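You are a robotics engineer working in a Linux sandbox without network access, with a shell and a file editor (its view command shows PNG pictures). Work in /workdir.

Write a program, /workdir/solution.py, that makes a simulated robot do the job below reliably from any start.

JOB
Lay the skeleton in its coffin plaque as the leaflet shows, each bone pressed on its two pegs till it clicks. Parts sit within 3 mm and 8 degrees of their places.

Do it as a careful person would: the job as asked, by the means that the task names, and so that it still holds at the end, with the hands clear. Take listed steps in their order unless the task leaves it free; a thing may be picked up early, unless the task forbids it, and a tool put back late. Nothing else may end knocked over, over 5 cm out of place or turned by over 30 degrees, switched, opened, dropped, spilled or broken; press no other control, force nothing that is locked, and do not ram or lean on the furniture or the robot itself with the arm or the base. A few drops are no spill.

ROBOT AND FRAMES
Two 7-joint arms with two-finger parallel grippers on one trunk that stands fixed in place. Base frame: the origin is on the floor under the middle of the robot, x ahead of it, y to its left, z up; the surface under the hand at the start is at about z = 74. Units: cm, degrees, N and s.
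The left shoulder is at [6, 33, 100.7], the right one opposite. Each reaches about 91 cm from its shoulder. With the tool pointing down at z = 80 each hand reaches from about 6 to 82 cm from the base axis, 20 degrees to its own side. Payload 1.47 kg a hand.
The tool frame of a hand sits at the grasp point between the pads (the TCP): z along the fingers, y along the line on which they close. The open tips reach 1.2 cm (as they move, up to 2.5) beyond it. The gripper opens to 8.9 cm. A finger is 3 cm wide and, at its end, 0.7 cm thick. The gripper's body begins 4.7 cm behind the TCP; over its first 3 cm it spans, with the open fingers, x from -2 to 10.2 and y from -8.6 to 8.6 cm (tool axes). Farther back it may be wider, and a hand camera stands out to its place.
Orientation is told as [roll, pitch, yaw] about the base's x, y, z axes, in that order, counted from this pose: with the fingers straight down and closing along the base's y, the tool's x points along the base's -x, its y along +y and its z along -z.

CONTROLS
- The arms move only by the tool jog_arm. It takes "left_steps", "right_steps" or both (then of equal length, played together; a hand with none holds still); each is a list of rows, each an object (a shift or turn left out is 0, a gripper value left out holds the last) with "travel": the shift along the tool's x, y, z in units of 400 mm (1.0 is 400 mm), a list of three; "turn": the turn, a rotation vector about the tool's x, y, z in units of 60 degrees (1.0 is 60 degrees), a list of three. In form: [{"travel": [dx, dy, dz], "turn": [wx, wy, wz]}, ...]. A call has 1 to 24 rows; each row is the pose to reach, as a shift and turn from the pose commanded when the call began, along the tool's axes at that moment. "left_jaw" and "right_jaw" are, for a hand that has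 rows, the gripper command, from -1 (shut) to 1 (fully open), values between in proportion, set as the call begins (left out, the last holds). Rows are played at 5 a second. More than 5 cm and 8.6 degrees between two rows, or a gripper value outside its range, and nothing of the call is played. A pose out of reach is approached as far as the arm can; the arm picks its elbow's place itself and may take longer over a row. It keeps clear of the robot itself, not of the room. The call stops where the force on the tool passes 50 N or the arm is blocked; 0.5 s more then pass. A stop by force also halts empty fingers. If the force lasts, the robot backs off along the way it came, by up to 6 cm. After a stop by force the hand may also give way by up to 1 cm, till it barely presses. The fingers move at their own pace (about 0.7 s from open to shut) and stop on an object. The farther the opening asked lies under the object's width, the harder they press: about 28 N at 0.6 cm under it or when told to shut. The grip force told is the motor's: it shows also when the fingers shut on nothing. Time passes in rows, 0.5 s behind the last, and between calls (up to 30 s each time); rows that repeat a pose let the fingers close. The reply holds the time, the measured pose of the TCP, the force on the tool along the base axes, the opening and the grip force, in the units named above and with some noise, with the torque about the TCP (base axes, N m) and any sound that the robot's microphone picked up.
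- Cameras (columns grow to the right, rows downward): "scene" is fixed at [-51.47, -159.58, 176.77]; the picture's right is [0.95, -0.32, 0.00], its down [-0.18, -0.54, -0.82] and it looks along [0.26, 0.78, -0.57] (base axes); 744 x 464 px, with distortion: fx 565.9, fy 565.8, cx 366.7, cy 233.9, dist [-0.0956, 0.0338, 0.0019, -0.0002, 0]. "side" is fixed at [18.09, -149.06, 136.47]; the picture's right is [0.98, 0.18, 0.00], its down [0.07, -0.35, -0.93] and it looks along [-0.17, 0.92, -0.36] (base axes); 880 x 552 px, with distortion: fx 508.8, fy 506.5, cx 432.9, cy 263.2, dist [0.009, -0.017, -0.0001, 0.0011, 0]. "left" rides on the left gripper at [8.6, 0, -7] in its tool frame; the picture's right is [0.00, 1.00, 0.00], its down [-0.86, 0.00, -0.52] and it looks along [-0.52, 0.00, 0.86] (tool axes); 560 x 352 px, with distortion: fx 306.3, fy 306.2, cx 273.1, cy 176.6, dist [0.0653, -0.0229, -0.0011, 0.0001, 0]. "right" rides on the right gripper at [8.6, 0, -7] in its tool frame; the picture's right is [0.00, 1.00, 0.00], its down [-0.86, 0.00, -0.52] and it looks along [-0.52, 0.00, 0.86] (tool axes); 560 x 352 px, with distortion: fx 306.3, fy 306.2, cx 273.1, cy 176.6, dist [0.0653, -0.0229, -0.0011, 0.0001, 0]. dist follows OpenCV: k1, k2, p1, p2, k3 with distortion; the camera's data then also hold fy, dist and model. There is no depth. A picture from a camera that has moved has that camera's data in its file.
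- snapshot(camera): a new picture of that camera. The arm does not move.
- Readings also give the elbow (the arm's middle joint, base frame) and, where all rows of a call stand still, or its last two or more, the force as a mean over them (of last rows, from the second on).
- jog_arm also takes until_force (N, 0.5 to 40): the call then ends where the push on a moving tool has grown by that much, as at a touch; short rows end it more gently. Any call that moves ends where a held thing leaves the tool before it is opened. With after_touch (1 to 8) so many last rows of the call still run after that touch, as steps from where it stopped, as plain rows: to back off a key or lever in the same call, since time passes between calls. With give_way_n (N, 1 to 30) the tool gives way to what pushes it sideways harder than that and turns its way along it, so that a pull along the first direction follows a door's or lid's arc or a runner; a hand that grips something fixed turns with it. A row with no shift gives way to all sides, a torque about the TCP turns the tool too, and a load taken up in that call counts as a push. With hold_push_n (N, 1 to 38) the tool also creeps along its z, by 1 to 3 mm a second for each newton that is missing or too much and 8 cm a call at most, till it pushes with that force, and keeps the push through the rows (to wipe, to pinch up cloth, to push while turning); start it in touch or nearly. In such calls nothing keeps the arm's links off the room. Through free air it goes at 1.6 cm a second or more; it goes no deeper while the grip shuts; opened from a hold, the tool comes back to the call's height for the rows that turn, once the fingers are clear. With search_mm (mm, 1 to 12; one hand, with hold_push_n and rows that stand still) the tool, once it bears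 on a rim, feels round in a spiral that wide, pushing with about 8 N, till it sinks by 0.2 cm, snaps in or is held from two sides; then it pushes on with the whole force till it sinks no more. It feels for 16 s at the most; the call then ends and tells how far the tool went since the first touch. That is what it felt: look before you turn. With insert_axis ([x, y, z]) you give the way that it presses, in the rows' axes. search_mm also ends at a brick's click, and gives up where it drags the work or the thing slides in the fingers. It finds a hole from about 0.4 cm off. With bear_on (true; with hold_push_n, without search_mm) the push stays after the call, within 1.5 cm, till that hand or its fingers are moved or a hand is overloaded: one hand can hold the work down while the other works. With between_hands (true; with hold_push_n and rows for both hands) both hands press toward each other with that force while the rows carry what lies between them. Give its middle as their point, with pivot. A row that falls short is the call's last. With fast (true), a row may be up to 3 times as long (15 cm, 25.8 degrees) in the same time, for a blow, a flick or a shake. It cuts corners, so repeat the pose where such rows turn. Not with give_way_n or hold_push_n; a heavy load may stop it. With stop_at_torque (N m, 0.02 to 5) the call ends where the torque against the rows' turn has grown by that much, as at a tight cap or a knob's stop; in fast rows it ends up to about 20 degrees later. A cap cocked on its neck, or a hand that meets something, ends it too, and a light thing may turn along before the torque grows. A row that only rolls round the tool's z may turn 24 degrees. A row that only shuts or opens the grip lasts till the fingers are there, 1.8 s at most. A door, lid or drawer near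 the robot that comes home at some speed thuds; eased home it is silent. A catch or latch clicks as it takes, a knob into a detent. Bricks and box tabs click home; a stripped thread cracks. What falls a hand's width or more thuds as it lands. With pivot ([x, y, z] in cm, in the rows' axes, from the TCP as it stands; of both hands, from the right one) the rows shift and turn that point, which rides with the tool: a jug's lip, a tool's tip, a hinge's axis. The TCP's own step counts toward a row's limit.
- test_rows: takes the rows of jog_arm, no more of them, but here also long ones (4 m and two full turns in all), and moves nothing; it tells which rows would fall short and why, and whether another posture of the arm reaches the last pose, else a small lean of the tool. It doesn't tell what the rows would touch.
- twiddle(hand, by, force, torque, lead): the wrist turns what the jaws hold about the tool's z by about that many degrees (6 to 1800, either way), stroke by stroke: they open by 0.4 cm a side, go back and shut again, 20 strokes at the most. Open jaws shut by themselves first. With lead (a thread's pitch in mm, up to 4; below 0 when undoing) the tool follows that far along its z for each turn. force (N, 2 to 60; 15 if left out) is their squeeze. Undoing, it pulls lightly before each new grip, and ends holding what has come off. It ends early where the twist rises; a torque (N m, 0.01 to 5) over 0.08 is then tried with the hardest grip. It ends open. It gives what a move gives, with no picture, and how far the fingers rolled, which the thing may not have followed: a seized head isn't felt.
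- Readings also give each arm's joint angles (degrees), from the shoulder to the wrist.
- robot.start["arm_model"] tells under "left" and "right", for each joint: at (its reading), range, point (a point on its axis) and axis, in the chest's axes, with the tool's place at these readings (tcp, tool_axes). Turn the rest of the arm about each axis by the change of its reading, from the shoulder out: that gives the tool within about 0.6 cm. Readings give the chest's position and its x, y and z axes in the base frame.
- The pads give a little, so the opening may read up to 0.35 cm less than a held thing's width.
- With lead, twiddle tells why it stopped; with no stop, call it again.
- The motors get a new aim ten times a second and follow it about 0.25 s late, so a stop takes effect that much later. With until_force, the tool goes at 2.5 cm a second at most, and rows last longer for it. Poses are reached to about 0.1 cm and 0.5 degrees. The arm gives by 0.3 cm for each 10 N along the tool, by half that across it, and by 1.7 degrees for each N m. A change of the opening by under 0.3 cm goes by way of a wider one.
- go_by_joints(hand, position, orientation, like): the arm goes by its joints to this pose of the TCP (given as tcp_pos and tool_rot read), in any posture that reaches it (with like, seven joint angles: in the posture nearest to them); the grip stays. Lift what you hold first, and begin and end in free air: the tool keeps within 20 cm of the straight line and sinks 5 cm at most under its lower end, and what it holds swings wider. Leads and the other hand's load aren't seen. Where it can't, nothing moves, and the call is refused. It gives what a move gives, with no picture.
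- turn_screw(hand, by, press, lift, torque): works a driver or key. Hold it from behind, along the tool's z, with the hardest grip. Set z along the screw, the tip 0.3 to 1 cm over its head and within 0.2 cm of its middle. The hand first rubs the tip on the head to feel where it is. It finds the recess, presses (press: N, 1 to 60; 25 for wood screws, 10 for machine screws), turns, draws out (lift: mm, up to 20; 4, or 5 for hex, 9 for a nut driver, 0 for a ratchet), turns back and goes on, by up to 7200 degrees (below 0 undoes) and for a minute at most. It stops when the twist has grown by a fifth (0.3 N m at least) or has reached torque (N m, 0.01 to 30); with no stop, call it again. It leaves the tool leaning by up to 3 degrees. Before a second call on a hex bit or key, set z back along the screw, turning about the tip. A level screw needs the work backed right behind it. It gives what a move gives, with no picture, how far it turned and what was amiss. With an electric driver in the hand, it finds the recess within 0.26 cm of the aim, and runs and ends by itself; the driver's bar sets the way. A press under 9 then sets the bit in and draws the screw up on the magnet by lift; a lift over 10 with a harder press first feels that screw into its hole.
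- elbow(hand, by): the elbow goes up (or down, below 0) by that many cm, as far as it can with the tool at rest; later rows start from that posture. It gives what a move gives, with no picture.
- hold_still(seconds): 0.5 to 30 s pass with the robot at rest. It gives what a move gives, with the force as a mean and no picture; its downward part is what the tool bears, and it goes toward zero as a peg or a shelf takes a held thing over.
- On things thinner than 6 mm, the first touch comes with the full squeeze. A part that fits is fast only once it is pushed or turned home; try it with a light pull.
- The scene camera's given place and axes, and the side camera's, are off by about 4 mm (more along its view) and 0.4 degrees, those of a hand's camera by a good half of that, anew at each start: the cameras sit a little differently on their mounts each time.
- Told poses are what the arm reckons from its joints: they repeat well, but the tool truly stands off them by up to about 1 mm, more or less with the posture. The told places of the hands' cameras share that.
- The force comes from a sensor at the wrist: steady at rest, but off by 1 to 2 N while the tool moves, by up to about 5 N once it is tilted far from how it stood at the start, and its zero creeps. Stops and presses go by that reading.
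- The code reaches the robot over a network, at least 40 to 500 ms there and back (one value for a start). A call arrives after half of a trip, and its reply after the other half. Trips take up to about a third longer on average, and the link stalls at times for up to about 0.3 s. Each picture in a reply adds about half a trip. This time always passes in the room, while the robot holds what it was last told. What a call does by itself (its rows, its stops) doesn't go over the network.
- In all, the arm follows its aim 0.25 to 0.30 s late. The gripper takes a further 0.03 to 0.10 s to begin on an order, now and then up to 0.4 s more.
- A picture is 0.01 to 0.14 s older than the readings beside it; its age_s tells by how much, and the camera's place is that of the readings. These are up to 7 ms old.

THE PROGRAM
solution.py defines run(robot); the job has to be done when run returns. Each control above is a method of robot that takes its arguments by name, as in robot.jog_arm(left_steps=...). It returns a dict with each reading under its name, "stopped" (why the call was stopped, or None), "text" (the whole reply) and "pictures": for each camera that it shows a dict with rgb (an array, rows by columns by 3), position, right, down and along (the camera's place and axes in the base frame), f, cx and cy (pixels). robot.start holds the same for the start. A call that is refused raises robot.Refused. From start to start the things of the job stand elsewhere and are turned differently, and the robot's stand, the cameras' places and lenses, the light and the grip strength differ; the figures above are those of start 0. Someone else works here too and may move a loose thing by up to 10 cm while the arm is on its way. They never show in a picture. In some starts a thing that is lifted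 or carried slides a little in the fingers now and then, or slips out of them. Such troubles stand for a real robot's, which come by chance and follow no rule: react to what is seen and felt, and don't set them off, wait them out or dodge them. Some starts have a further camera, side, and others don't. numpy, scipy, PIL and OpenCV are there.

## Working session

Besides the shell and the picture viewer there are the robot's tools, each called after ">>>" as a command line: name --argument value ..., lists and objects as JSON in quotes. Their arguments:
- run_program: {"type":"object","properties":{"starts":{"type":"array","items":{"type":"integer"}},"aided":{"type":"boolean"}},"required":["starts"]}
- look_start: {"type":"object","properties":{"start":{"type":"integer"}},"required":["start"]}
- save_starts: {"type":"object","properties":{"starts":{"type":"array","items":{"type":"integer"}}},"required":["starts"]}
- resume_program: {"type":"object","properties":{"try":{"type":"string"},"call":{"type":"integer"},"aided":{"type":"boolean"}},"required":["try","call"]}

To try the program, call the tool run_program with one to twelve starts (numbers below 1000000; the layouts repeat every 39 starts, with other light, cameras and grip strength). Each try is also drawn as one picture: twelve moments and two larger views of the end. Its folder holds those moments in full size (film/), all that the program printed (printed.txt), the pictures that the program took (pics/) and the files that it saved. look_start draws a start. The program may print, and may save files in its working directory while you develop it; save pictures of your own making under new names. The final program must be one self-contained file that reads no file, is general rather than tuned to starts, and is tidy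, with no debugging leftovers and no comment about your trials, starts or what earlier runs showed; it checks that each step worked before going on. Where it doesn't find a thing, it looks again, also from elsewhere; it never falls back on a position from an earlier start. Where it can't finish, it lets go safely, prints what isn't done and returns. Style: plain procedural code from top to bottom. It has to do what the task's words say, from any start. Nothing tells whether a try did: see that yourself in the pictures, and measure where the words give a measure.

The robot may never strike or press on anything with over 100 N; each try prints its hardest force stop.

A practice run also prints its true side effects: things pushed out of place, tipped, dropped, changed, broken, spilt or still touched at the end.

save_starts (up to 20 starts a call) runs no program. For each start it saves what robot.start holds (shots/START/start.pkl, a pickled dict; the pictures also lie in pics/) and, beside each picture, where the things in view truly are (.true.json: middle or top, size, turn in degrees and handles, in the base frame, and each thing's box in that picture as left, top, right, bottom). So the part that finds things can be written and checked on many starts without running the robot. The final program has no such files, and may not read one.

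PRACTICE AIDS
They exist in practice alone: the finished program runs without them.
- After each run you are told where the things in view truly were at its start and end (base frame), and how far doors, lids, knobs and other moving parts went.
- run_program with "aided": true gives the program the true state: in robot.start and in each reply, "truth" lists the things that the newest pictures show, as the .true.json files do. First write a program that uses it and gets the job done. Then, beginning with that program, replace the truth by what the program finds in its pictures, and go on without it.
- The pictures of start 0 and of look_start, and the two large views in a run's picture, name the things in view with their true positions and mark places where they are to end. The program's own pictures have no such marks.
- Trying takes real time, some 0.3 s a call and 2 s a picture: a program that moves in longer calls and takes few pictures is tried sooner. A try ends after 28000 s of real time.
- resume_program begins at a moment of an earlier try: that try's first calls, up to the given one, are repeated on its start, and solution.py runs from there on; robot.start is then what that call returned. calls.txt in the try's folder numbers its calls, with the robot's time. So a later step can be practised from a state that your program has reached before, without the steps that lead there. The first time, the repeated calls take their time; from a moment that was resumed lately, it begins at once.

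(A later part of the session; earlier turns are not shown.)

```bash
cd /workdir; cat src/d_task.py
```

```text
# ------------------------------------------------------------------- getting to know the table

ALL_PEGS = np.vstack([pegs_of(slot) for slot in SLOTS])


def plaque_for(job, hand):
    """The plaque's frame at the table's height as this arm reckons it."""
    return flat_frame(*job["plaque"][:2, 3], job["table"][hand], yaw_of(job["plaque"]))


def top_of_loose(job, hand):
    return job["table"][hand] + BONE_THICKNESS


def sweep(job, hand, middle, shift=0.0):
    """Pictures of the near, middle and far part of the table on the hand's side."""
    views = []
    for x, aside, lean in ((46, 15, 12), (53, 22, 27), (60, 14, 36), (66, 21, 53)):
        camera = [x + shift / 2, middle + SIDE[hand] * (aside + shift), job["table"][hand] + 30]
        pose = pose_with(hand, CAMERA_IN_TOOL[:3, 3], camera, 3 * shift * SIDE[hand], lean)
        if travel(job, hand, pose, opening=0):
            views.append(take_picture(job, hand))
    return views


def touch_plaque(job, hand):
    """Feel how high the plaque's face lies, between the rows of pegs for the legs, and so the table."""
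    plaque = plaque_for(job, hand)
    spot = place(plaque, [0, -6.0, PLAQUE_THICKNESS])
    for lean in (10, 20, 30, 40):
        for turn in (90, 270):
            pose = pose_with(hand, finger_corner(0), spot, yaw_of(plaque) + turn, lean)
            if can_stand(job, hand, raised(pose, 3)) and travel(job, hand, raised(pose, 3), opening=0):
                glide(job, hand, [raised(pose, 1.3)])
                touched = feel_down(job, hand, raised(pose, -1.2), 3)
                height = place(measured_frame(job, hand), finger_corner(0))[2]
                glide(job, hand, [raised(pose, 4)])
                return height - PLAQUE_THICKNESS if touched else None
    return None


def sight_pegs(job, hand, view):
    """Put the plaque where a picture shows its pegs. Gives the view with the pegs and their pixels, or None."""
    plaque = plaque_for(job, hand)
    numbers, seen = find_pegs(view, plaque, ALL_PEGS, 1.2) if view else ([], [])
    if len(numbers) < 8:
        return None
    job["plaque"], errors = fit_plaque(plaque, ALL_PEGS[numbers], seen, np.ones(len(numbers)))
    pixels = project(view, place(nudged(plaque, [0, 0, PEG_MIDDLE, 0, 0, 0]), seen))
    return (view, ALL_PEGS[numbers][errors < 0.3], pixels[errors < 0.3]) if (errors < 0.3).sum() >= 8 else None


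def calibrate(job, hand, views):
    """Find the error of the camera's mount, and the table's height, from the pegs and from one touch.

    False unless the pictures before and after the touch all show the plaque in one place."""
    centre = place(plaque_for(job, hand), [0, -1.5, PLAQUE_THICKNESS])
    views = views + [look_at(job, hand, centre, 20, turn, (12, 25, 35, 45)) for turn in (-55, 55)]
    sightings = list(filter(None, [sight_pegs(job, hand, view) for view in views]))
    felt = touch_plaque(job, hand) if len(sightings) >= 2 else None
    last = None if felt is None else sight_pegs(job, hand, look_at(job, hand, centre, 20, 0, (35, 45, 55, 25)))
    if last is None:
        return False
    sightings.append(last)

    def pixel_errors(unknown):
        pegs = flat_frame(unknown[6], unknown[7], unknown[8] + PEG_MIDDLE, unknown[9])
        return [(project(view, place(pegs, which), nudged(view["told"], unknown[:6])) - pixels).ravel()
                for view, which, pixels in sightings]

    fit = least_squares(lambda unknown: np.concatenate(pixel_errors(unknown) + [unknown[:6] / 0.3, [(unknown[8] - felt) / 0.03]]),
                        [*np.zeros(6), *job["plaque"][:2, 3], felt, yaw_of(job["plaque"])], loss="soft_l1")
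    worst = max(np.abs(errors).mean() for errors in pixel_errors(fit.x))
    log("calibrate", hand, [len(s[1]) for s in sightings], fit.x, "felt", felt, "res", [np.abs(errors).mean() for errors in pixel_errors(fit.x)])  # dev
    if worst > 0.9 or np.abs(fit.x[:6]).max() > 1.5 or abs(fit.x[8] - felt) > 0.25:
        return False
    job["mount"][hand], job["table"][hand] = fit.x[:6], fit.x[8]
    job["plaque"] = flat_frame(*fit.x[6:])
    return True


def locate_plaque(job, hand):
    """Look from above whether the plaque still lies where it did, and note its new place if not."""
    for distance, turn in ((34, 0), (42, 25), (42, -25)):
        view = look_at(job, hand, job["plaque"][:3, 3], distance, turn)
        plaque = find_plaque([view], job["table"][hand]) if view else None
        if plaque is not None:
            log("plaque", plaque[:2, 3], yaw_of(plaque), "was", job["plaque"][:2, 3], yaw_of(job["plaque"]))  # dev
            if np.abs(place(plaque, PURPLE_FACE) - place(plaque_for(job, hand), PURPLE_FACE)).max() > 0.45:
                job["plaque"] = plaque
            sight_pegs(job, hand, view)
            log("  by pegs", job["plaque"][:2, 3], yaw_of(job["plaque"]))  # dev
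            return True
    return False


def note_bones(job, hand, view, centre=None, radius=None):
    """Bring the list of loose bones up to date with a picture, or with its part round the centre."""
    low, high = (MAP_LOW, MAP_HIGH) if centre is None else (centre[:2] - radius, centre[:2] + radius)
    found = []
    for bone in find_bones(view, low, high, top_of_loose(job, hand)):
        middle = bone["frame"][:3, 3]
        bone["pixel"] = pixel_size(view, middle)
        if height_at(job["obstacles"], middle) <= 4 and outside_plaque(place(np.linalg.inv(job["plaque"]), middle)) > 0.5:
            found.append(bone)
    for bone in found:
        same = [old for old in job["bones"] if covers(old, bone["frame"][:3, 3], 0.5)]
        if all(old["likeness"] < bone["likeness"] or old["kind"] == bone["kind"] and centre is not None for old in same):
            job["bones"] = [old for old in job["bones"] if not any(old is one for one in same)] + [bone]
    return found


def forget(job, bone):
    job["bones"] = [other for other in job["bones"] if other is not bone]


def survey(job):
    """Ready both arms and their cameras, and find the plaque, the leaflets and the bones."""
    start = [prepare(job["now"]["pictures"][hand], job["mount"][hand]) for hand in SIDE]
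    for hand in SIDE:
        here = measured_pose(job, hand)
        glide(job, hand, [np.array([*rest_pose(hand)[:3], *here[3:]])])
        if not take_posture(job, hand, rest_pose(hand)):
            return False
    table = job["table"]["left"]
    job["plaque"] = find_plaque(start, table)
    middle = 0.0 if job["plaque"] is None else np.clip(job["plaque"][1, 3], -10, 15)
    views = {hand: sweep(job, hand, middle) for hand in SIDE}
    job["plaque"] = find_plaque(views["left"] + views["right"], table)
    if job["plaque"] is None:
        views = {hand: sweep(job, hand, middle, -4) for hand in SIDE}
        job["plaque"] = find_plaque(views["left"] + views["right"], table)
    if job["plaque"] is None:
        return False
    job["obstacles"] = map_obstacles(start + views["left"] + views["right"], table, job["plaque"])
    dev_survey(job, job["obstacles"], start + views["left"] + views["right"])  # dev
    for hand in ("right", "left"):
        if not (calibrate(job, hand, views[hand])
                or any(locate_plaque(job, hand) and calibrate(job, hand, []) for _ in range(3))):
            return False
        for view in views[hand]:
            view["frame"] = nudged(view["told"], job["mount"][hand])
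            note_bones(job, hand, view)
    parts = [bone["frame"][:2, 3] for bone in job["bones"] if bone["likeness"] > 0.85]
    job["work area"] = cv2.convexHull(np.vstack(parts + [place(job["plaque"], PURPLE_FACE)[:, :2]]).astype(np.float32))
    log("bones", [(b["kind"], round(b["likeness"], 2)) for b in job["bones"]])  # dev
    return True


def candidates(job, kind):
    """The loose bones of a kind, no more than are still to be laid."""
    wanted = sum(slot[0] == kind for slot in SLOTS) - sum(slot[0] == kind for slot in job["seated"])
    bones = sorted((bone for bone in job["bones"] if bone["kind"] == kind), key=lambda bone: -bone["likeness"])
    return [bone for bone in bones[:wanted] if bone["likeness"] > min(bones[0]["likeness"] - 0.1, 0.85)]


def search(job, kind, shift):
    """Look over the whole table again, from places shifted by so much, until a bone of the kind is seen."""
    for hand in sorted(SIDE, key=lambda one: one != job["working"]):
        for view in sweep(job, hand, np.clip(job["plaque"][1, 3], -10, 15), shift):
            note_bones(job, hand, view)
        if candidates(job, kind):
            return


# ------------------------------------------------------------------------------ choosing a grip

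TIP_CLEARANCE = 0.25
CARRY_HEIGHT = 4.8
LOOK_BACK = 4.5


def width_across(kind, turn):
    return BONES[kind]["size"][1 if 45 < turn % 180 < 135 else 0]


def grip_pose(job, hand, kind, frame, turn, lean):
    """The pose that grips the bone with this top face; at turn 0 the camera faces the bone's head end."""
    span = min(3.0, 0.85 / np.tan(np.radians(lean)))
    if 45 < turn % 180 < 135:
        corner = -0.35 * span
    elif BONES[kind]["reversible"]:
        corner = BONES[kind]["waist"] - 0.2
    else:
        corner = BONES[kind]["waist"] * np.cos(np.radians(turn)) - 0.25 * span
    azimuth = yaw_of(frame) + 90 + turn
    point = frame[:3, 3] + corner * heading(azimuth) + [0, 0, TIP_CLEARANCE - BONE_THICKNESS]
    return pose_with(hand, finger_corner(width_across(kind, turn)), point, azimuth, lean)


def finger_room(job, bone, pose, opening):
    """How far the opened fingers stay from the plaque and from the other bones."""
    tip = finger_corner(opening)[2]
    outline = [(x, side * (opening / 2 + y), z) for side in (-1, 1) for y in (0, 0.45, 0.9)
               for x in np.linspace(-1.5, 1.5, 6) for z in (tip, tip - 1.0)]
    points = place(tool_frame(pose), outline)
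    points = points[points[:, 2] < points[:, 2].min() + 1.4]
    near = [other for other in job["bones"] if other is not bone and other["likeness"] > 0.78
            and np.linalg.norm(other["frame"][:2, 3] - pose[:2]) < 10]
    return min([outside_plaque(place(np.linalg.inv(job["plaque"]), points)).min() - PLAQUE_RIM]
               + [distance_from(other, points).min() for other in near])


def picking_cost(job, hand, bone, turn, lean):
    """How awkward it is to pick the bone up in that way, or None if it can't be done."""
    pose = grip_pose(job, hand, bone["kind"], bone["frame"], turn, lean)
    if not (can_stand(job, hand, pose) and can_stand(job, hand, raised(pose, CARRY_HEIGHT))):
        return None
    room = finger_room(job, bone, pose, width_across(bone["kind"], turn) + 0.8)
    if room < 0.1:
        return None
    steeper = lean - BONES[bone["kind"]]["lean"]
    return (max(steeper, -2.5 * steeper) + 0.2 * max(abs(pose[3] - outward(hand, pose)) - 100, 0)
            + 3 * (hand != job["working"]) + 20 * max(0.5 - room, 0) + 8 * job["setbacks"].count((bone["kind"], hand, turn)))


def slot_frame(job, hand, slot):
    """The top face of the bone when it sits in its slot."""
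    return nudged(plaque_for(job, hand), [*slot[1], PLAQUE_THICKNESS + BONE_THICKNESS, 0, 0, 0])


def hover(pose):
    """Beside a pose on the plaque, from where the camera sees both the held bone and its pegs."""
    return raised(pose, CARRY_HEIGHT - PLAQUE_THICKNESS, LOOK_BACK)


def direct_plans(job, bone, slots):
    """All ways to take a bone straight to one of the slots."""
    kind = bone["kind"]
    plans = []
    for hand in SIDE:
        for turn in (0, 180):
            for lean in range(BONES[kind]["lean"] - 4, 47, 4):
                cost = picking_cost(job, hand, bone, turn, lean)
                for slot in slots if cost is not None else []:
                    for end in (0, 180) if BONES[kind]["reversible"] else (turn,):
                        pose = grip_pose(job, hand, kind, slot_frame(job, hand, slot), end, lean)
                        if all(can_stand(job, hand, one) for one in (pose, raised(pose, 2), hover(pose))):
                            awkward = 0.4 * max(abs(pose[3] - outward(hand, pose)) - 80, 0) \
                                + 0.1 * np.linalg.norm(pose[:2] - bone["frame"][:2, 3])
                            plans.append(dict(bone=bone, hand=hand, turn=turn, lean=lean, slot=slot,
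                                              cost=cost + awkward + max(lean - 22, 0), flip=end - turn))
    return plans


def free_spots(job, bone):
    """Bare places among the kit's parts, the roomiest and best reached by both arms first."""
    others = [other for other in job["bones"] if other is not bone]
    spots = place(flat_frame(0, 0, 0, 0), grid((34, -30), (66, 40), 2.0).reshape(-1, 2))
    room = np.min([outside_plaque(place(np.linalg.inv(job["plaque"]), spots)) - PLAQUE_RIM]
                  + [distance_from(other, spots) for other in others], axis=0)
    inside = np.array([cv2.pointPolygonTest(job["work area"], tuple(spot[:2]), True) for spot in spots])
    cost = 6 * np.maximum(6.5 - room, 0) + 0.25 * np.linalg.norm(spots[:, :2] - [46, 0], axis=1) + 3 * np.maximum(2 - inside, 0)
    return [spots[index] for index in np.argsort(cost) if room[index] > 3.8 and inside[index] > -3]


def staging_plans(job, bone, slots):
    """Ways to move a bone to a spot, and turn it there, from which it can go straight to a slot."""
    picks = [(picking_cost(job, hand, bone, turn + skew, lean), hand, turn, skew, lean) for hand in SIDE
             for turn in (0, 90, 180, 270) for skew in (0, -20, 20) for lean in (6, 10, 16, 22, 28, 34, 40, 46, 52)]
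    picks = sorted((cost + 6 * (turn % 180 > 0) + abs(skew), hand, turn + skew, lean)
                   for cost, hand, turn, skew, lean in picks if cost is not None)
    plans = []
    for spot in free_spots(job, bone)[:60:4] if picks else []:
        for swing in (0, -50, 50, -90, 90):
            staged = dict(bone, frame=flat_frame(*spot[:2], bone["frame"][2, 3], yaw_of(job["plaque"]) + swing))
            onward = direct_plans(dict(job, bones=[other for other in job["bones"] if other is not bone]), staged, slots)
            for cost, hand, turn, lean in picks[:12] if onward else []:
                pose = grip_pose(job, hand, bone["kind"], staged["frame"], turn, lean)
                if can_stand(job, hand, pose) and can_stand(job, hand, raised(pose, CARRY_HEIGHT)):
                    total = 12 + cost + min(plan["cost"] for plan in onward) + 0.3 * max(abs(pose[3] - outward(hand, pose)) - 80, 0)
                    plans.append(dict(bone=bone, hand=hand, turn=turn, lean=lean, slot=None, staged=staged["frame"], cost=total))
        if plans:
            break
    return plans


def choose_plan(job, bones, slots):
    plans = [plan for bone in bones for plan in direct_plans(job, bone, slots)]
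    if not plans or min(plan["cost"] for plan in plans) > 30:
        plans += [plan for bone in bones for plan in staging_plans(job, bone, slots)]
    return min(plans, key=lambda plan: plan["cost"], default=None)


# ---------------------------------------------------------------------------- handling one bone

# Where to feel for the pegs, ahead and to the left of the aim, in the first and the second round.
PROBES = [[(0, 0), (-0.16, 0), (0.16, 0), (0, 0.16), (0, -0.16)],
          [(0, 0), (-0.3, 0), (0.3, 0), (-0.17, 0.17), (-0.17, -0.17), (0.17, 0.17), (0.17, -0.17)]]


def look_closely(job, plan):
    """Check from just above that the bone is still there. Gives the bone as now seen, or None."""
    hand, bone = plan["hand"], plan["bone"]
    pose = grip_pose(job, hand, bone["kind"], bone["frame"], plan["turn"], plan["lean"])
    options = [raised(pose, 5, back) for back in (4, 2) if can_stand(job, hand, raised(pose, 5, back))]
    if not travel(job, hand, (options + [raised(pose, CARRY_HEIGHT)])[0], opening=width_across(bone["kind"], plan["turn"]) + 1.2):
        return None
    forget(job, bone)
    middle = bone["frame"][:3, 3]
    view = take_picture(job, hand)
    seen = note_bones(job, hand, view, middle, 8)
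    if not any(covers(one, middle, 0.5) for one in seen):
        frame, likeness = fit_interior(view, bone["kind"], flat_frame(*middle[:2], top_of_loose(job, hand), yaw_of(bone["frame"])))
        log("interior only", likeness)  # dev
        if likeness > 0.75:
            seen.append(dict(kind=bone["kind"], frame=frame, likeness=likeness))
            job["bones"].append(seen[-1])
    for one in seen:
        turned = wrap(yaw_of(one["frame"]) - yaw_of(bone["frame"]))
        if BONES[one["kind"]]["reversible"] and abs(turned) > 90:
            one["frame"], turned = nudged(one["frame"], [0, 0, 0, 0, 0, 180]), wrap(turned + 180)
        if one["kind"] == bone["kind"] and np.linalg.norm(one["frame"][:2, 3] - middle[:2]) < 1.5 and abs(turned) < 12:
            log("close look", one["kind"], one["likeness"], one["frame"][:2, 3], yaw_of(one["frame"]), "was", middle[:2], "print", print_seen(view, one["kind"], one["frame"]))  # dev
            one["face up"] = bone.get("face up") or print_seen(view, one["kind"], one["frame"]) > 0.35
            return one
    log("close look: not there", bone["kind"], middle, [(b["kind"], b["likeness"]) for b in seen])  # dev
    if not any(one["kind"] == bone["kind"] for one in seen):
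        look_around(job, hand, middle)
    return None


def look_around(job, hand, point):
    view = look_at(job, hand, np.array([*point[:2], job["table"][hand]]), 28)
    if view:
        note_bones(job, hand, view, point, 18)


def pick(job, plan, bone):
    """Grip the bone and lift it. Gives its top face in the tool's frame, or None."""
    hand, kind = plan["hand"], bone["kind"]
    width = width_across(kind, plan["turn"])
    pose = grip_pose(job, hand, kind, bone["frame"], plan["turn"], plan["lean"])
    opening = width + (1.2 if finger_room(job, bone, pose, width + 1.2) > 0.3 else 0.7)
    glide(job, hand, [raised(pose, 2.0), raised(pose, 1.3)], opening=opening, pause=1)
    settle(job, hand, raised(pose, 1.3), 0.12)
    touched = feel_down(job, hand, raised(pose, -1.0), 3)
    table = place(measured_frame(job, hand), finger_corner(opening_of(job, hand)))[2]
    log("touch", touched, table)  # dev
    if not touched or abs(table - job["table"][hand]) > 0.35:
        glide(job, hand, [raised(pose, CARRY_HEIGHT)])
        return None
    pose[2] += table + BONE_THICKNESS - bone["frame"][2, 3]
    glide(job, hand, [pose])
    forget(job, bone)
    held = None
    if take_hold(job, hand):
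        view = take_picture(job, hand)
        tool = view["tool"]
        middle = place(np.linalg.inv(tool), bone["frame"][:3, 3]) * [1, 0, 1]
        guess = flat_frame(*place(tool, middle), measured_pose(job, hand)[3] - 90 - 90 * round(plan["turn"] / 90))
        frame, likeness = fit_interior(view, kind, guess)
        dev_held("gripped", job, hand, view, kind, guess, frame, likeness)  # dev
        if likeness > 0.5 or plan["slot"] is None:
            held = np.linalg.inv(tool) @ (frame if likeness > 0.5 else guess)
    if held is None:
        set_fingers(job, hand, opening)
    glide(job, hand, [raised(pose, CARRY_HEIGHT)])
    if held is None:
        look_around(job, hand, pose)
    return held


def pose_for(hand, held, frame):
    """The pose that brings the held bone's top face to the frame, as nearly as the hand can lean."""
    nearest = pose_of(hand, frame @ np.linalg.inv(held))
    return pose_with(hand, held[:3, 3], frame[:3, 3], *nearest[3:])


def lower_and_let_go(job, hand, pose):
    """Sink until the held bone or the fingers touch the table, as they should at the pose, let go and rise."""
    if glide(job, hand, [raised(pose, 1.5)], step=0.4, until_force=4):
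        feel_down(job, hand, raised(pose, -0.8), 3)
    set_fingers(job, hand, opening_of(job, hand) + 1.5)
    glide(job, hand, [raised(pose, CARRY_HEIGHT)])


def set_down(job, hand, kind, held, frame):
    """Lay the held bone on the table with its top face at the frame. True if it was carried there."""
    pose = pose_for(hand, held, frame)
    if not carry(job, hand, raised(pose, CARRY_HEIGHT)):
        return False
    lower_and_let_go(job, hand, pose)
    job["bones"].append(dict(kind=kind, frame=frame, likeness=0.9))
    return True


def track_plaque(job, hand, view, slot):
    """Correct the plaque's place by the bare pegs, above all the slot's two. False if these aren't seen."""
    pegs = np.vstack([pegs_of(slot)] + [pegs_of(other) for other in SLOTS if other != slot and other not in job["seated"]])
    plaque = plaque_for(job, hand)
    numbers, seen = find_pegs(view, plaque, pegs, 0.6)
    if not {0, 1} <= set(numbers):
        log("pegs not seen", numbers)  # dev
        return False
    weights = 1 / (1 + np.linalg.norm(pegs[numbers] - slot[1], axis=1) / 4)
    plaque, errors = fit_plaque(plaque, pegs[numbers], seen, weights)
    log("pegs", len(numbers), errors[:2], np.median(errors), plaque[:2, 3], yaw_of(plaque))  # dev
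    if errors[:2].max() > 0.15 or np.median(errors * weights) > 0.1:
        return False
    job["plaque"] = plaque
    return True


def press_home(job, hand, pose, probes):
    """Feel for the pegs round the pose with light touches, and press where the bone sinks on them.

    True at the click. The place of the click corrects the hand's aim for the bones that follow."""
    axes = np.array([heading(pose[3]), heading(pose[3] + 90)])
    glide(job, hand, [raised(pose, 2.4)], opening=opening_of(job, hand) - PRESSING_SQUEEZE)
    job["heard"] = ""
    for probe in probes:
        aim = pose + [*(job["aim"][hand] + probe) @ axes, 0, 0]
        glide(job, hand, [raised(aim, 1.25)], pause=2)
        settle(job, hand, raised(aim, 1.25), 0.06)
        if not is_holding(job, hand):
            return False
        glide(job, hand, [raised(aim, 0.3)], step=0.08, until_force=3)
        here = measured_pose(job, hand)
        log("probe", probe, axes @ (here - pose)[:3], here[2] - pose[2], job["now"]["stopped"] is not None, job["heard"])  # dev
        sunk = here[2] < pose[2] + 0.5
        if sunk and "snap" not in job["heard"]:
            feel_down(job, hand, raised(here, -1.1), 8)
            log("pressed", measured_pose(job, hand) - pose, job["now"][hand + "_force"], job["heard"], opening_of(job, hand), "aim", job["aim"][hand])  # dev
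        if "snap" in job["heard"]:
            job["aim"][hand] += 0.4 * (axes @ (measured_pose(job, hand) - pose)[:3] - job["aim"][hand])
            return True
        glide(job, hand, [raised(here, pose[2] + 1.3 - here[2])])
        if sunk:
            break
    return False


def seat(job, plan, held):
    """Press the held bone on its pegs and let go of it. True once it has clicked home."""
    hand, slot, kind = plan["hand"], plan["slot"], plan["bone"]["kind"]
    flip = [0, 0, 0, 0, 0, plan["flip"]]
    pressings = 0
    for _ in range(5):
        pose = pose_for(hand, held, nudged(slot_frame(job, hand, slot), flip))
        if not carry(job, hand, hover(pose)):
            log("LOST", job["now"]["stopped"])  # dev
            return False
        view = take_picture(job, hand)
        expected = view["tool"] @ held
        frame, likeness = fit_interior(view, kind, expected)
        dev_held("hover", job, hand, view, kind, expected, frame, likeness)  # dev
        if likeness < 0.55 or np.linalg.norm((frame - expected)[:3, 3]) > 0.08:
            log("SLID")  # dev
            return False
        held = np.linalg.inv(view["tool"]) @ frame
        if not track_plaque(job, hand, view, slot):
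            locate_plaque(job, hand)
            continue
        pose = pose_for(hand, held, nudged(slot_frame(job, hand, slot), flip))
        if press_home(job, hand, pose, PROBES[pressings]):
            set_fingers(job, hand, BONES[kind]["size"][0] + 0.8)
            glide(job, hand, [raised(measured_pose(job, hand), CARRY_HEIGHT - PLAQUE_THICKNESS), hover(pose)], pause=1)
            return True
        glide(job, hand, [raised(pose, CARRY_HEIGHT - PLAQUE_THICKNESS)])
        pressings += 1
        if pressings == len(PROBES):
            break
    return False


def put_back(job, hand, kind, held):
    """Lay a bone that is still in the fingers on a bare spot, to grip it anew. True if that was done."""
    here = measured_pose(job, hand)
    glide(job, hand, [raised(here, 1.0)])
    for spot in free_spots(job, None):
        frame = flat_frame(*spot[:2], top_of_loose(job, hand), yaw_of(tool_frame(here) @ held))
        if all(can_stand(job, hand, raised(pose_for(hand, held, frame), height)) for height in (0, CARRY_HEIGHT)):
            return set_down(job, hand, kind, held, frame)
    return False
```

```bash
cd /workdir; cat src/e_rescue.py src/f_run.py src/z_dev.py
```

```text
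# ------------------------------------------------------------------ picking up a fallen bone

LOOK_REACH = 8.0
LOOKS = [(0, (25, 35, 45, 55)), (85, (-5, 5, 15, 25)), (0, (-5, 5, 45, 55)), (-85, (-5, 5, 15, 25))]
PICKING_LEANS, RELEASING_LEANS = (-26, -14, 0, 10, 22, 36), (-24, -10, 10, 25, 40, 50, 60)


def map_ground(job, hand, centre, pegs):
    """The heights of the table, the plaque, the given pegs and the known bones round the centre."""
    table = job["table"][hand]
    points = place(flat_frame(*centre[:2], table, 0), grid((-16, -16), (16, 16), 0.1))
    on_plaque = place(np.linalg.inv(job["plaque"]), points)[..., :2]
    heights = table + PLAQUE_THICKNESS * (outside_plaque(on_plaque) < PLAQUE_RIM)
    for peg in pegs:
        heights[np.linalg.norm(on_plaque - peg, axis=-1) < HOLE_RADIUS] += PEG_HEIGHT
    seated = [dict(kind=slot[0], frame=slot_frame(job, hand, slot)) for slot in job["seated"]]
    for bone in seated + [bone for bone in job["bones"] if bone["likeness"] > 0.78]:
        heights[distance_from(bone, points) < 0] = bone["frame"][2, 3]
    return dict(corner=points[0, 0, :2], step=0.1, heights=heights)


def look_for_fallen(job, hand, kind, point, expected):
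    """Look at the point from four sides. Gives the bone's middle, with z out of its printed face, or None.

    Where the print doesn't show, the expected frame tells which face bears it."""
    centre = np.array([*point[:2], job["table"][hand] + 1.5])
    views = list(filter(None, [look_at(job, hand, centre, 23, turn, leans) for turn, leans in LOOKS]))
    middle = find_fallen(views, kind, centre, LOOK_REACH, map_ground(job, hand, centre, [])) if len(views) >= 2 else None
    if middle is None or height_at(job["obstacles"], middle[:3, 3]) > 4:
        return None
    log("fallen", kind, len(views), middle[:3, 3], "normal", middle[:3, 2], "votes", [print_vote(views, kind, f) for f in (middle, nudged(middle, [0, 0, 0, 0, 180, 0]))], "true", dev_truth(kind, middle))  # dev
    return max((middle, nudged(middle, [0, 0, 0, 0, 180, 0])),
               key=lambda frame: print_vote(views, kind, frame) + (0 if expected is None else 0.3 * frame[:3, 2] @ expected[:3, 2]))


def hunt(job, kind, point, expected, tiles):
    """Look for a fallen bone at the point and then ever farther round it, in so many places at most.

    Gives the hand that saw it and its middle, or None."""
    spots = point[:2] + grid((-65, -65), (65, 65), 13).reshape(-1, 2)
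    spots = [spot for spot in sorted(spots, key=lambda spot: np.linalg.norm(spot - point[:2]))
             if cv2.pointPolygonTest(job["work area"], tuple(spot), True) > -9]
    for spot in spots[:tiles]:
        hand = "left" if spot[1] > 6 * -SIDE[job["working"] or "left"] else "right"
        middle = look_for_fallen(job, hand, kind, spot, expected)
        if middle is not None and np.linalg.norm(middle[:2, 3] - spot) > 4:
            middle = look_for_fallen(job, hand, kind, middle[:3, 3], expected)
        if middle is not None:
            return hand, middle
    return None


def finger_ends(width, play):
    """Points on the ends of both fingers, in the tool's frame, on their way in by that play to that width."""
    rim = [(x, 0) for x in np.linspace(-1.5, 1.5, 11)] + [(x, z) for x in (-1.5, 1.5) for z in (-0.5, -1.0, -1.5)]
    return np.array([(x, side * y, finger_corner(width)[2] + z) for side in (-1, 1)
                     for y in width / 2 + np.linspace(0, 0.75 + play, 5) for x, z in rim])


def free_grips(hand, kind, middle, ground):
    """Grips across any of the bone's axes, as deep as the things round it allow, each with the bone's frame
    in the shut fingers and with how far the pads overlap it."""
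    corners = place(middle, edges_of(kind)[0])
    half = np.array([*BONES[kind]["size"], BONE_THICKNESS]) / 2
    for axis, sign in product(np.flatnonzero(np.abs(middle[2, :3]) < 0.6), (1, -1)):
        azimuth = np.degrees(np.arctan2(middle[1, axis], middle[0, axis])) + 90 * sign
        width = np.ptp(corners @ heading(azimuth + 90))
        tip = finger_corner(width)[2]
        spread = np.diag(half - 0.3 if axis == 2 else [0.4, 0.4, half[2]]) * (np.arange(3) != axis)
        bearing = [place(middle, np.vstack([spread, -spread]) + side * half * (np.arange(3) == axis)) for side in (-1, 1)]
        for lean, offset, play in product(PICKING_LEANS, (-1.1, -0.6, 0, 0.6, 1.1), (0.45, 0.22)):
            pose = pose_with(hand, [offset, 0, tip], middle[:3, 3], azimuth, lean)
            ends = place(tool_frame(pose), finger_ends(width, play))
            pose[2] += 0.12 + (np.maximum(height_at(ground, ends), corners[:, 2].min()) - ends[:, 2]).max()
            into_tool = np.linalg.inv(tool_frame(pose))
            overlap = min(np.minimum(1.6 - np.abs(local[:, 0]), tip - local[:, 2]).max()
                          for local in (place(into_tool, points) for points in bearing))
            held = into_tool @ middle
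            squaring = Rotation.align_vectors([0, sign, 0], held[:3, axis])[0].as_matrix()
            yield dict(hand=hand, pose=pose, width=width, play=play, overlap=overlap, way=(hand, axis, sign),
                       slope=abs(middle[2, axis]), held=frame_of(held[:3, 3] * [1, 0, 1], squaring @ held[:3, :3]))


def release_of(kind, grip, lean):
    """With the hand at that lean: the bone's tilt from face up, and the heights of the TCP and of the bone's
    middle when the bone or the fingers touch the table."""
    tool = tool_frame([0, 0, 0, 0, lean])
    middle = tool @ grip["held"]
    lowest = np.vstack([place(middle, edges_of(kind)[0]), place(tool, finger_ends(grip["width"], 0))])[:, 2].min()
    return np.degrees(np.arccos(np.clip(middle[2, 2], -1, 1))), -lowest, middle[2, 3] - lowest


def rescue_plan(job, looker, kind, middle):
    """The grip, and the lean at which to let go, that bring a fallen bone nearest to lying face up.

    A bone that lies face down is first stood on its edge, and laid over with the next grip."""
    ground = map_ground(job, looker, middle[:3, 3], ALL_PEGS)
    ground["heights"] = ndimage.maximum_filter(ground["heights"], 3)
    plans = []
    for hand in SIDE:
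        for grip in free_grips(hand, kind, middle, ground):
            pose = grip["pose"] = raised(grip["pose"], job["table"][hand] - job["table"][looker])
            if grip["overlap"] < 0.1 or not all(can_stand(job, hand, raised(pose, height)) for height in (0, 6)):
                continue
            cost = (80 * max(0.6 - grip["overlap"], 0) - 30 * grip["play"] + 40 * grip["slope"] + 0.15 * abs(pose[4] - 5)
                    + 3 * (hand != looker) + 0.2 * max(abs(pose[3] - outward(hand, pose)) - 100, 0)
                    + 25 * job["setbacks"].count(grip["way"]))
            for lean in RELEASING_LEANS:
                tilt, _, height = release_of(kind, grip, lean)
                left_to_do = np.interp(tilt, [10, 45, 70, 95, 125], [0, 15, 50, 52, 100])
                plans.append(dict(grip, lean=lean, tilt=tilt, cost=cost + left_to_do + 12 * height + 0.1 * abs(lean - 10)))
    return min(plans, key=lambda plan: plan["cost"], default=None)


def move_fallen(job, kind, plan):
    """Take a fallen bone to a bare spot and let go of it at the plan's lean. Gives its middle there, or None."""
    hand, pose, opening = plan["hand"], plan["pose"], plan["width"] + 2 * plan["play"]
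    height = job["table"][hand] + release_of(kind, plan, plan["lean"])[1]
    goals = [pose_with(hand, plan["held"][:3, 3], spot, outward(hand, spot) + 55 * SIDE[hand], plan["lean"])
             for spot in free_spots(job, None)]
    goals = [raised(goal, height - goal[2]) for goal in goals]
    goal = next((goal for goal in goals if can_stand(job, hand, goal) and can_stand(job, hand, raised(goal, 6))), None)
    if goal is None or not travel(job, hand, raised(pose, 6), opening=opening):
        return None
    glide(job, hand, [raised(pose, 2.5)], step=0.5, until_force=4)
    settle(job, hand, raised(pose, 2.5), 0.1)
    if feel_down(job, hand, pose, 3):
        log("rescue touch", measured_pose(job, hand) - pose)  # dev
        glide(job, hand, [raised(measured_pose(job, hand), 0.12)])
    if measured_pose(job, hand)[2] - pose[2] > plan["overlap"] or not take_hold(job, hand):
        set_fingers(job, hand, opening)
    log("rescue held", opening_of(job, hand), is_holding(job, hand))  # dev
    glide(job, hand, [raised(pose, 6)])
    upright = np.array([*goal[:2], job["table"][hand] + 9, goal[3], min(goal[4], 10)])
    if not carry(job, hand, upright):
        return None
    glide(job, hand, [raised(goal, upright[2] - goal[2])], pause=2)
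    lower_and_let_go(job, hand, goal)
    glide(job, hand, [raised(goal, upright[2] - goal[2]), upright])
    return tool_frame(goal) @ plan["held"]


def recover(job, kind, slots, point, tiles):
    """Find a bone that lies anyhow, near the point at first, and get it to lie face up within reach of a grip."""
    expected = None
    locate_plaque(job, job["working"] or "left")
    for _ in range(9):
        found = hunt(job, kind, point, expected, tiles)
        if found is None:
            return False
        hand, middle = found
        top = top_face(middle)
        bone = {"kind": kind, "likeness": 0.9, "face up": True,
                "frame": flat_frame(*top[:2, 3], top_of_loose(job, hand), yaw_of(top))}
        lies_flat = middle[2, 2] > 0.98 and abs(top[2, 3] - bone["frame"][2, 3]) < 0.35
        if lies_flat and (expected is not None or choose_plan(job, [bone], slots)):
            job["bones"].append(bone)
            return True
        plan = rescue_plan(job, hand, kind, middle)
        log("RESCUE", plan and {k: v for k, v in plan.items() if k != "held"})  # dev
        if plan is None:
            return False
        expected = move_fallen(job, kind, plan)
        if expected is None:
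            job["setbacks"].append(plan["way"])
            set_fingers(job, plan["hand"], plan["width"] + 0.9)
        point = measured_pose(job, plan["hand"]) if expected is None else expected[:3, 3]
    return False


# ------------------------------------------------------------------------------------ the job


def is_in_slot(job, hand, slot, frame, leeway):
    """Whether a bone's top face with that frame lies in the slot, either way round if the bone allows it."""
    error = np.linalg.inv(slot_frame(job, hand, slot)) @ frame
    along = abs(error[1, 1]) if BONES[slot[0]]["reversible"] else error[1, 1]
    return np.linalg.norm(error[:3, 3]) < leeway and min(along, error[2, 2]) > np.cos(np.radians(8))


def seems_seated(job, hand, view, slot):
    """Whether the picture shows the slot's bone, face up and in its place."""
    kind, wanted = slot[0], slot_frame(job, hand, slot)
    frame, likeness = fit_interior(view, kind, wanted)
    purple = is_purple(sample(view, view["rgb"], place(wanted, faces_of(kind)[None, :, :2]))).mean()
    log("sits", kind, likeness > 0.5 and purple < 0.5 and is_in_slot(job, hand, slot, frame, 0.3), likeness, purple, (np.linalg.inv(wanted) @ frame)[:2, 3])  # dev
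    return likeness > 0.5 and purple < 0.5 and is_in_slot(job, hand, slot, frame, 0.3)


def confirm(job, hand, view, slot):
    """Count the slot's bone as laid only if the picture, or else a better look, shows it in its place."""
    job["seated"] = [other for other in job["seated"] if other != slot]
    sits = view and seems_seated(job, hand, view, slot)
    if not sits:
        locate_plaque(job, hand)
        wanted = slot_frame(job, hand, slot)
        view = look_at(job, hand, wanted[:3, 3], 18)
        sits = view and seems_seated(job, hand, view, slot)
        middle = None if sits else look_for_fallen(job, hand, slot[0], wanted[:3, 3], wanted)
        sits = sits or middle is not None and is_in_slot(job, hand, slot, top_face(middle), 0.6)
    if sits:
        job["seated"].append(slot)
    return sits


def try_plan(job, plan, slots):
    """Carry out one plan, and put right what goes wrong on the way. True if the bone sits in its slot after it."""
    hand, kind, slot = plan["hand"], plan["bone"]["kind"], plan["slot"]
    bone = look_closely(job, plan)
    if bone and not bone["face up"]:
        forget(job, bone)
        recover(job, kind, slots, bone["frame"][:3, 3], 1)
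        return False
    held = pick(job, plan, bone) if bone else None
    if held is None:
        job["setbacks"].append((kind, hand, plan["turn"]))
        return False
    dev_drop(job, plan, held)  # dev
    if slot is None and set_down(job, hand, kind, held, plan["staged"]):
        return False
    if slot is not None and seat(job, plan, held):
        if confirm(job, hand, take_picture(job, hand), slot):
            return True
    elif take_hold(job, hand) and put_back(job, hand, kind, held):
        return False
    point = measured_pose(job, hand)
    if is_holding(job, hand):
        lower_and_let_go(job, hand, raised(point, job["table"][hand] + 2.8 - point[2]))
    recover(job, kind, slots, point, 9)
    return False


def lay_bone(job, kind, slots):
    """Lay one bone of the kind in one of the slots. True if it sits there."""
    searches = 0
    last_place = job["plaque"][:3, 3]
    job["setbacks"] = []
    for _ in range(16):
        bones = candidates(job, kind)
        plan = choose_plan(job, bones, slots)
        if plan:
            log("PLAN", kind, {k: v for k, v in plan.items() if k not in ("bone", "staged")}, plan["bone"]["frame"][:2, 3], "t", job["now"]["time"])  # dev
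            last_place = plan["bone"]["frame"][:3, 3]
            if try_plan(job, plan, slots):
                return True
            continue
        log("NO PLAN", kind, searches, len(bones))  # dev
        searches += 1
        if searches > 6:
            break
        if bones and searches % 2 == 0:
            forget(job, bones[0])
            recover(job, kind, slots, bones[0]["frame"][:3, 3], 1)
        elif searches % 3 == 0:
            recover(job, kind, slots, last_place, 40)
        else:
            search(job, kind, (7, -7, 0, 12, 3)[searches - 1])
    return False


def lay_skeleton(job):
    """Work through the leaflet's steps in their order. False at the first that can't be done."""
    for kind, _ in SLOTS:
        slots = [slot for slot in SLOTS if slot[0] == kind and slot not in job["seated"]]
        if slots and not lay_bone(job, kind, slots):
            return False
    return True


def inspect(job):
    """Look over the skeleton's upper and lower half, and strike the bones that don't sit from those laid."""
    hand = job["working"] or "left"
    for half in (1, -1):
        view = look_at(job, hand, place(job["plaque"], [0, 6 * half - 1.5, PLAQUE_THICKNESS]), 23)
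        for slot in SLOTS:
            if (slot[1][1] + 2) * half > 0:
                confirm(job, hand, view, slot)
    return len(job["seated"]) == len(SLOTS)


def new_job(robot):
    return {"robot": robot, "now": robot.start, "heard": "", "working": None, "plaque": None, "work area": None,
            "mount": {hand: np.zeros(6) for hand in SIDE}, "table": {hand: 74.0 for hand in SIDE},
            "obstacles": dict(corner=MAP_LOW, step=MAP_STEP, heights=np.zeros((1, 1))),
            "aim": {hand: np.array([-0.04, 0.0]) for hand in SIDE}, "bones": [], "seated": [], "setbacks": []}


def run(robot):
    job = new_job(robot)
    job["robot"] = dev_wrap(robot, job)  # dev
    if not survey(job):
        print("The plaque was not found or could not be measured.")
    elif lay_skeleton(job) and not inspect(job) and lay_skeleton(job):
        inspect(job)
    if job["working"]:
        park(job, job["working"])
    missing = [slot[0] for slot in SLOTS if slot not in job["seated"]]
    print("Not laid: " + ", ".join(missing) if missing else "All fifteen bones have clicked on their pegs.")


# ---- dev only
import pickle as _pk, time as _tm
_DEV = {"n": 0, "truth": None, "lines": []}
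_NM={'flat skeleton ribcage':'ribcage','flat skeleton skull':'skull','flat skeleton pelvis':'pelvis','thigh bone':'thigh','shin bone':'shin','flat skeleton foot':'foot','upper arm bone':'upper arm','forearm bone':'forearm','flat skeleton hand':'hand'}
def _f(a):
    if isinstance(a,(np.ndarray,)): return str(np.round(a.astype(float),2).tolist())
    if isinstance(a,(float,np.floating)): return "%.2f"%a
    if isinstance(a,dict): return " ".join("%s=%s"%(k,_f(v)) for k,v in a.items())
    if isinstance(a,(list,tuple)): return "["+",".join(_f(v) for v in a)+"]"
    return str(a)
def log(*a):
    with open("log.txt","a") as f: f.write("#%d "%_DEV["n"]+" ".join(_f(x) for x in a)+"\n")
class _Wrap:
    def __init__(s,r,job): s.r=r; s.start=r.start; s.Refused=r.Refused; s.job=job
    def __getattr__(s,name):
        def call(**kw):
            try: out=getattr(s.r,name)(**kw)
            except s.r.Refused as e: log("REFUSED",name,str(e)); raise
            _DEV["n"]+=1
            if name=="snapshot":
                _DEV["truth"]=out.get("truth")
                j=s.job
                _pk.dump(dict(picture=out["pictures"][kw["camera"]],hand=kw["camera"],truth=out.get("truth"),now={k:v for k,v in j["now"].items() if k not in("pictures","truth")},mount=j["mount"][kw["camera"]],table=dict(j["table"]),plaque=j["plaque"],seated=list(j["seated"])),open("v%04d.pkl"%_DEV["n"],"wb"))
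            else:
                extra=[l for l in out["text"].split("\n") if not l.startswith(("left","right","chest","time")) and "as much as was asked" not in l and l!="heard: snap"]
                if extra: log("NOTE",name,extra)
                with open("trace.txt","a") as f: f.write("%d %s t=%s %s"%(_DEV["n"],name,out["time"]," | ".join("%s %s %s w=%s F=%s q=%s"%(h[0],out[h+"_tcp_pos"],out[h+"_tool_rot"],out[h+"_gripper_width"],out[h+"_force"],np.round(out[h+"_joint angles"]).astype(int).tolist()) for h in SIDE if h+"_steps" in kw or kw.get("hand")==h))+" "+str(out["stopped"] or "")+" "+str(out.get("heard") or "")+"\n")
            return out
        return call
def dev_wrap(robot,job): return _Wrap(robot,job)
def dev_survey(job,paper,views):
    paper=paper['heights']
    pts=place(flat_frame(0,0,74,0),grid(MAP_LOW,MAP_HIGH,MAP_STEP))
    st=np.array([np.where(in_picture(v,pts)[...,None],sample(v,v["rgb"],pts),0) for v in views]).max(0)
    st[...,0]=np.where(paper>0,255,st[...,0]); st[...,1]=np.where(paper>0,st[...,1]*0.6,st[...,1])
    log("edge",find_edge(views,74,job["plaque"])); cv2.imwrite("leaflets.png",st.transpose(1,0,2)[::-1,::-1,::-1].astype(np.uint8))
def dev_held(tag,job,hand,view,kind,guess,frame,likeness):
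    d=np.linalg.inv(guess)@frame
    t=[x for x in _DEV["truth"] or [] if _NM.get(x["name"])==kind and np.linalg.norm(x["centre"][:2]-frame[:2,3])<3]
    tr=[(np.array(x["centre"])+[0,0,0.55]-frame[:3,3]).round(2).tolist()+[round(wrap(2*(x["yaw"]-yaw_of(frame)))/2),x["tilt"]] for x in t]
    log(tag,kind,"like",likeness,"moved",d[:2,3],yaw_of(d),"w",opening_of(job,hand),"true",tr)
    _pk.dump(dict(tag=tag,kind=kind,guess=guess,frame=frame),open("h%04d.pkl"%_DEV["n"],"wb"))
def dev_truth(kind,frame):
    return [(x["centre"],x["tilt"]) for x in _DEV["truth"] or [] if _NM.get(x["name"])==kind and np.linalg.norm(x["centre"][:2]-frame[:2,3])<6]

DROPS=0
def dev_drop(job,plan,held):
    if not DROPS or plan["slot"] is None: return
    if "rng" not in _DEV:
        _DEV["rng"]=np.random.default_rng(int(abs(job["robot"].start["left_tcp_pos"][0]*100))+DROPS); _DEV["todo"]=set(_DEV["rng"].choice(15,4,replace=False).tolist())
    rng=_DEV["rng"]; k=len(job["seated"]); hand=plan["hand"]
    if k not in _DEV["todo"]: return
    _DEV["todo"].discard(k)
    goal=hover(pose_for(hand,held,nudged(slot_frame(job,hand,plan["slot"]),[0,0,0,0,0,plan["flip"]]))); here=measured_pose(job,hand)
    for _ in range(50):
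        f=1-rng.uniform(0,12)/np.linalg.norm((goal-here)[:2]); pose=here+(goal-here)*f
        pose[4]=rng.choice([plan["lean"],plan["lean"],-25,55]); pose[2]+=0 if pose[4]==plan["lean"] else 1.0
        if pose[4]==55: pose[3]=outward(hand,pose)+55*SIDE[hand]
        if can_stand(job,hand,pose): break
    else: return
    if not travel(job,hand,pose): return
    set_fingers(job,hand,opening_of(job,hand)+0.8); set_fingers(job,hand,0)
    log("DROP",plan["bone"]["kind"],k,pose)
```

```bash
cd /workdir; cat v/crop.py; echo ------; cat evres.py; echo ------; cat ed.py; echo -----; cat v/rec.py; ls; ls v; nproc
```

```text
import sys,pickle,glob,numpy as np,cv2
sys.path.insert(0,'/workdir')
import sol_lib as S
from sol_lib import *
def load(run,n,k=4):
    fs=[f for f in sorted(glob.glob(f'/workdir/runs/{run}/v*.pkl')) if int(f[-8:-4])<=n][-k:]
    ds=[pickle.load(open(f,'rb')) for f in fs]
    return ds,[prepare(d['picture'],d['mount']) for d in ds]
def crop(v,p,r=45,z=4):
    u=project(v,np.array(p,float)); M=np.array([[z,0,-z*(u[0]-r)],[0,z,-z*(u[1]-r)]])
    return cv2.warpAffine(v['rgb'].astype(np.uint8),M,(2*r*z,2*r*z),flags=cv2.INTER_CUBIC),M
if __name__=='__main__':
    rows=[]
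    for run,n,p in (('016_start6',518,(46,10.2,75.4)),('016_start31',565,None),('016_start31',757,(88.1,12.8,75.2)),('016_start6',380,(45.9,9.8,75.8))):
        ds,vs=load(run,n)
        if p is None:
            t=[x for x in ds[0]['truth'] if 'hand' in x['name']]; print(t); p=min(t,key=lambda x:abs(x['centre'][0]-46))['centre']
        rows.append(np.hstack([crop(v,p,35,4)[0] for v in vs]))
    cv2.imwrite('/workdir/v/edge1.png',np.vstack(rows)[...,::-1])
------
from dsheet import *
import os,time
cache=pickle.load(open('evres.pkl','rb')) if os.path.exists('evres.pkl') else {}
for d in [d for d in drops() if d['truth'] and d['truth']['centre'][2]<80]:
    vs=[d['v'][i] for i in (0,3,4,5) if d['v'][i]]; t=d['truth']; hand=vs[0]['hand']; table=vs[0]['table']; kind=d['kind']
    job=new_job(type("R",(),{"start":0})); job.update(plaque=d['plaque'],table={h:table for h in SIDE},seated=d['seated'],bones=[b for b in d['bones'] if not b.get('dropped')],working=hand)
    c=np.array([*d['point'][:2],table+1.5])
    if d['f'] not in cache:
        m=find_fallen(vs,kind,c,8,map_ground(job,hand,c,[]))
        cache[d['f']]=None if m is None else max((m,nudged(m,[0,0,0,0,180,0])),key=lambda f:print_vote(vs,kind,f)); pickle.dump(cache,open('evres.pkl','wb'))
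    m=cache[d['f']]
    if m is None: print(d['f'],kind,'not found'); continue
    t0=time.time(); p=rescue_plan(job,hand,kind,m)
    print(d['f'][:-4],kind,'err %.2f z %.1f tilt %d/%d'%(np.linalg.norm(m[:3,3]-t['centre']),m[2,3],np.degrees(np.arccos(m[2,2])),t['tilt']),
      p and '%s lean %d>%d tilt %d overlap %.2f slope %.2f height %.2f cost %d'%(p['way'],p['pose'][4],p['lean'],p['tilt'],p['overlap'],p['slope'],release_of(kind,p,p['lean'])[2],p['cost']),flush=True)
------
def sub(path, old, new):
    s=open(path).read(); assert s.count(old)==1, (path, s.count(old), old)
    open(path,'w').write(s.replace(old,new))
def cut(path, start, end, new):
    s=open(path).read(); a=s.index(start); b=s.index(end,a) if end else len(s)
    open(path,'w').write(s[:a]+new+s[b:])
A,B,C,D,E,F,Z=['src/'+n+'.py' for n in ('a_model','b_vision','c_motion','d_task','e_rescue','f_run','z_dev')]
-----
import re,sys
for r in sys.argv[1:]:
    print('==',r); miss=0
    for l in open(f'runs/{r}/log.txt'):
        l=l.rstrip(); n=l.split()[0]
        if ' fallen fits' in l:
            s=float(re.search(r'\[\[([\d.]+)',l)[1]) if '[[' in l else 0
            print(' %s fit %.2f%s'%(n,s,'' if l.split('],')[1].startswith('True') else '!'),end=''); miss=1; continue
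        out=None
        if ' DROP ' in l or 'SLID' in l or 'NO PLAN' in l or 'REFUSED' in l or 'pegs not' in l or 'not there' in l: out=l[:110]
        elif ' LOST' in l and 'None' not in l: out=l[:60]
        elif ' NOTE ' in l: out=l[:110]
        elif ' fallen ' in l: out=re.sub(r' +',' ',l)[:170]
        elif ' RESCUE ' in l: out=re.sub(r'width=\S+ |slope=\S+ ','',l)[:170]
        elif 'rescue touch' in l: out=l
        elif 'rescue held' in l and 'False' in l: out=l
        elif ' sits ' in l and 'False' in l: out=l
        if out: print(('\n' if miss else '')+out); miss=0
an1.pkl
an1.py
an1.txt
an2.py
an3.py
an4.py
ba.py
build.py
drop_test.py
dsheet.py
e1.py
e2.py
ed.py
evalb.py
evalheld.py
evalp.py
evalplan.py
evres.pkl
evres.py
evsit.py
exp.py
fix3.npy
lib0.py
log.txt
m2.py
pics
plq.py
proto
pz.py
reach.py
runs
sheet.py
shots
show.py
sol_lib.py
solution.py
src
src_v1
src_v2
src_v3
src_v4
start0
stats.py
tm.py
v
vis0.py
a.png
b.png
c.png
chair.png
chairs.png
crop.py
d.png
e.png
e10.py
e11.py
edge1.png
held.png
r0.png
r31.py
rec.py
s0.png
shift.py
t.png
2
```

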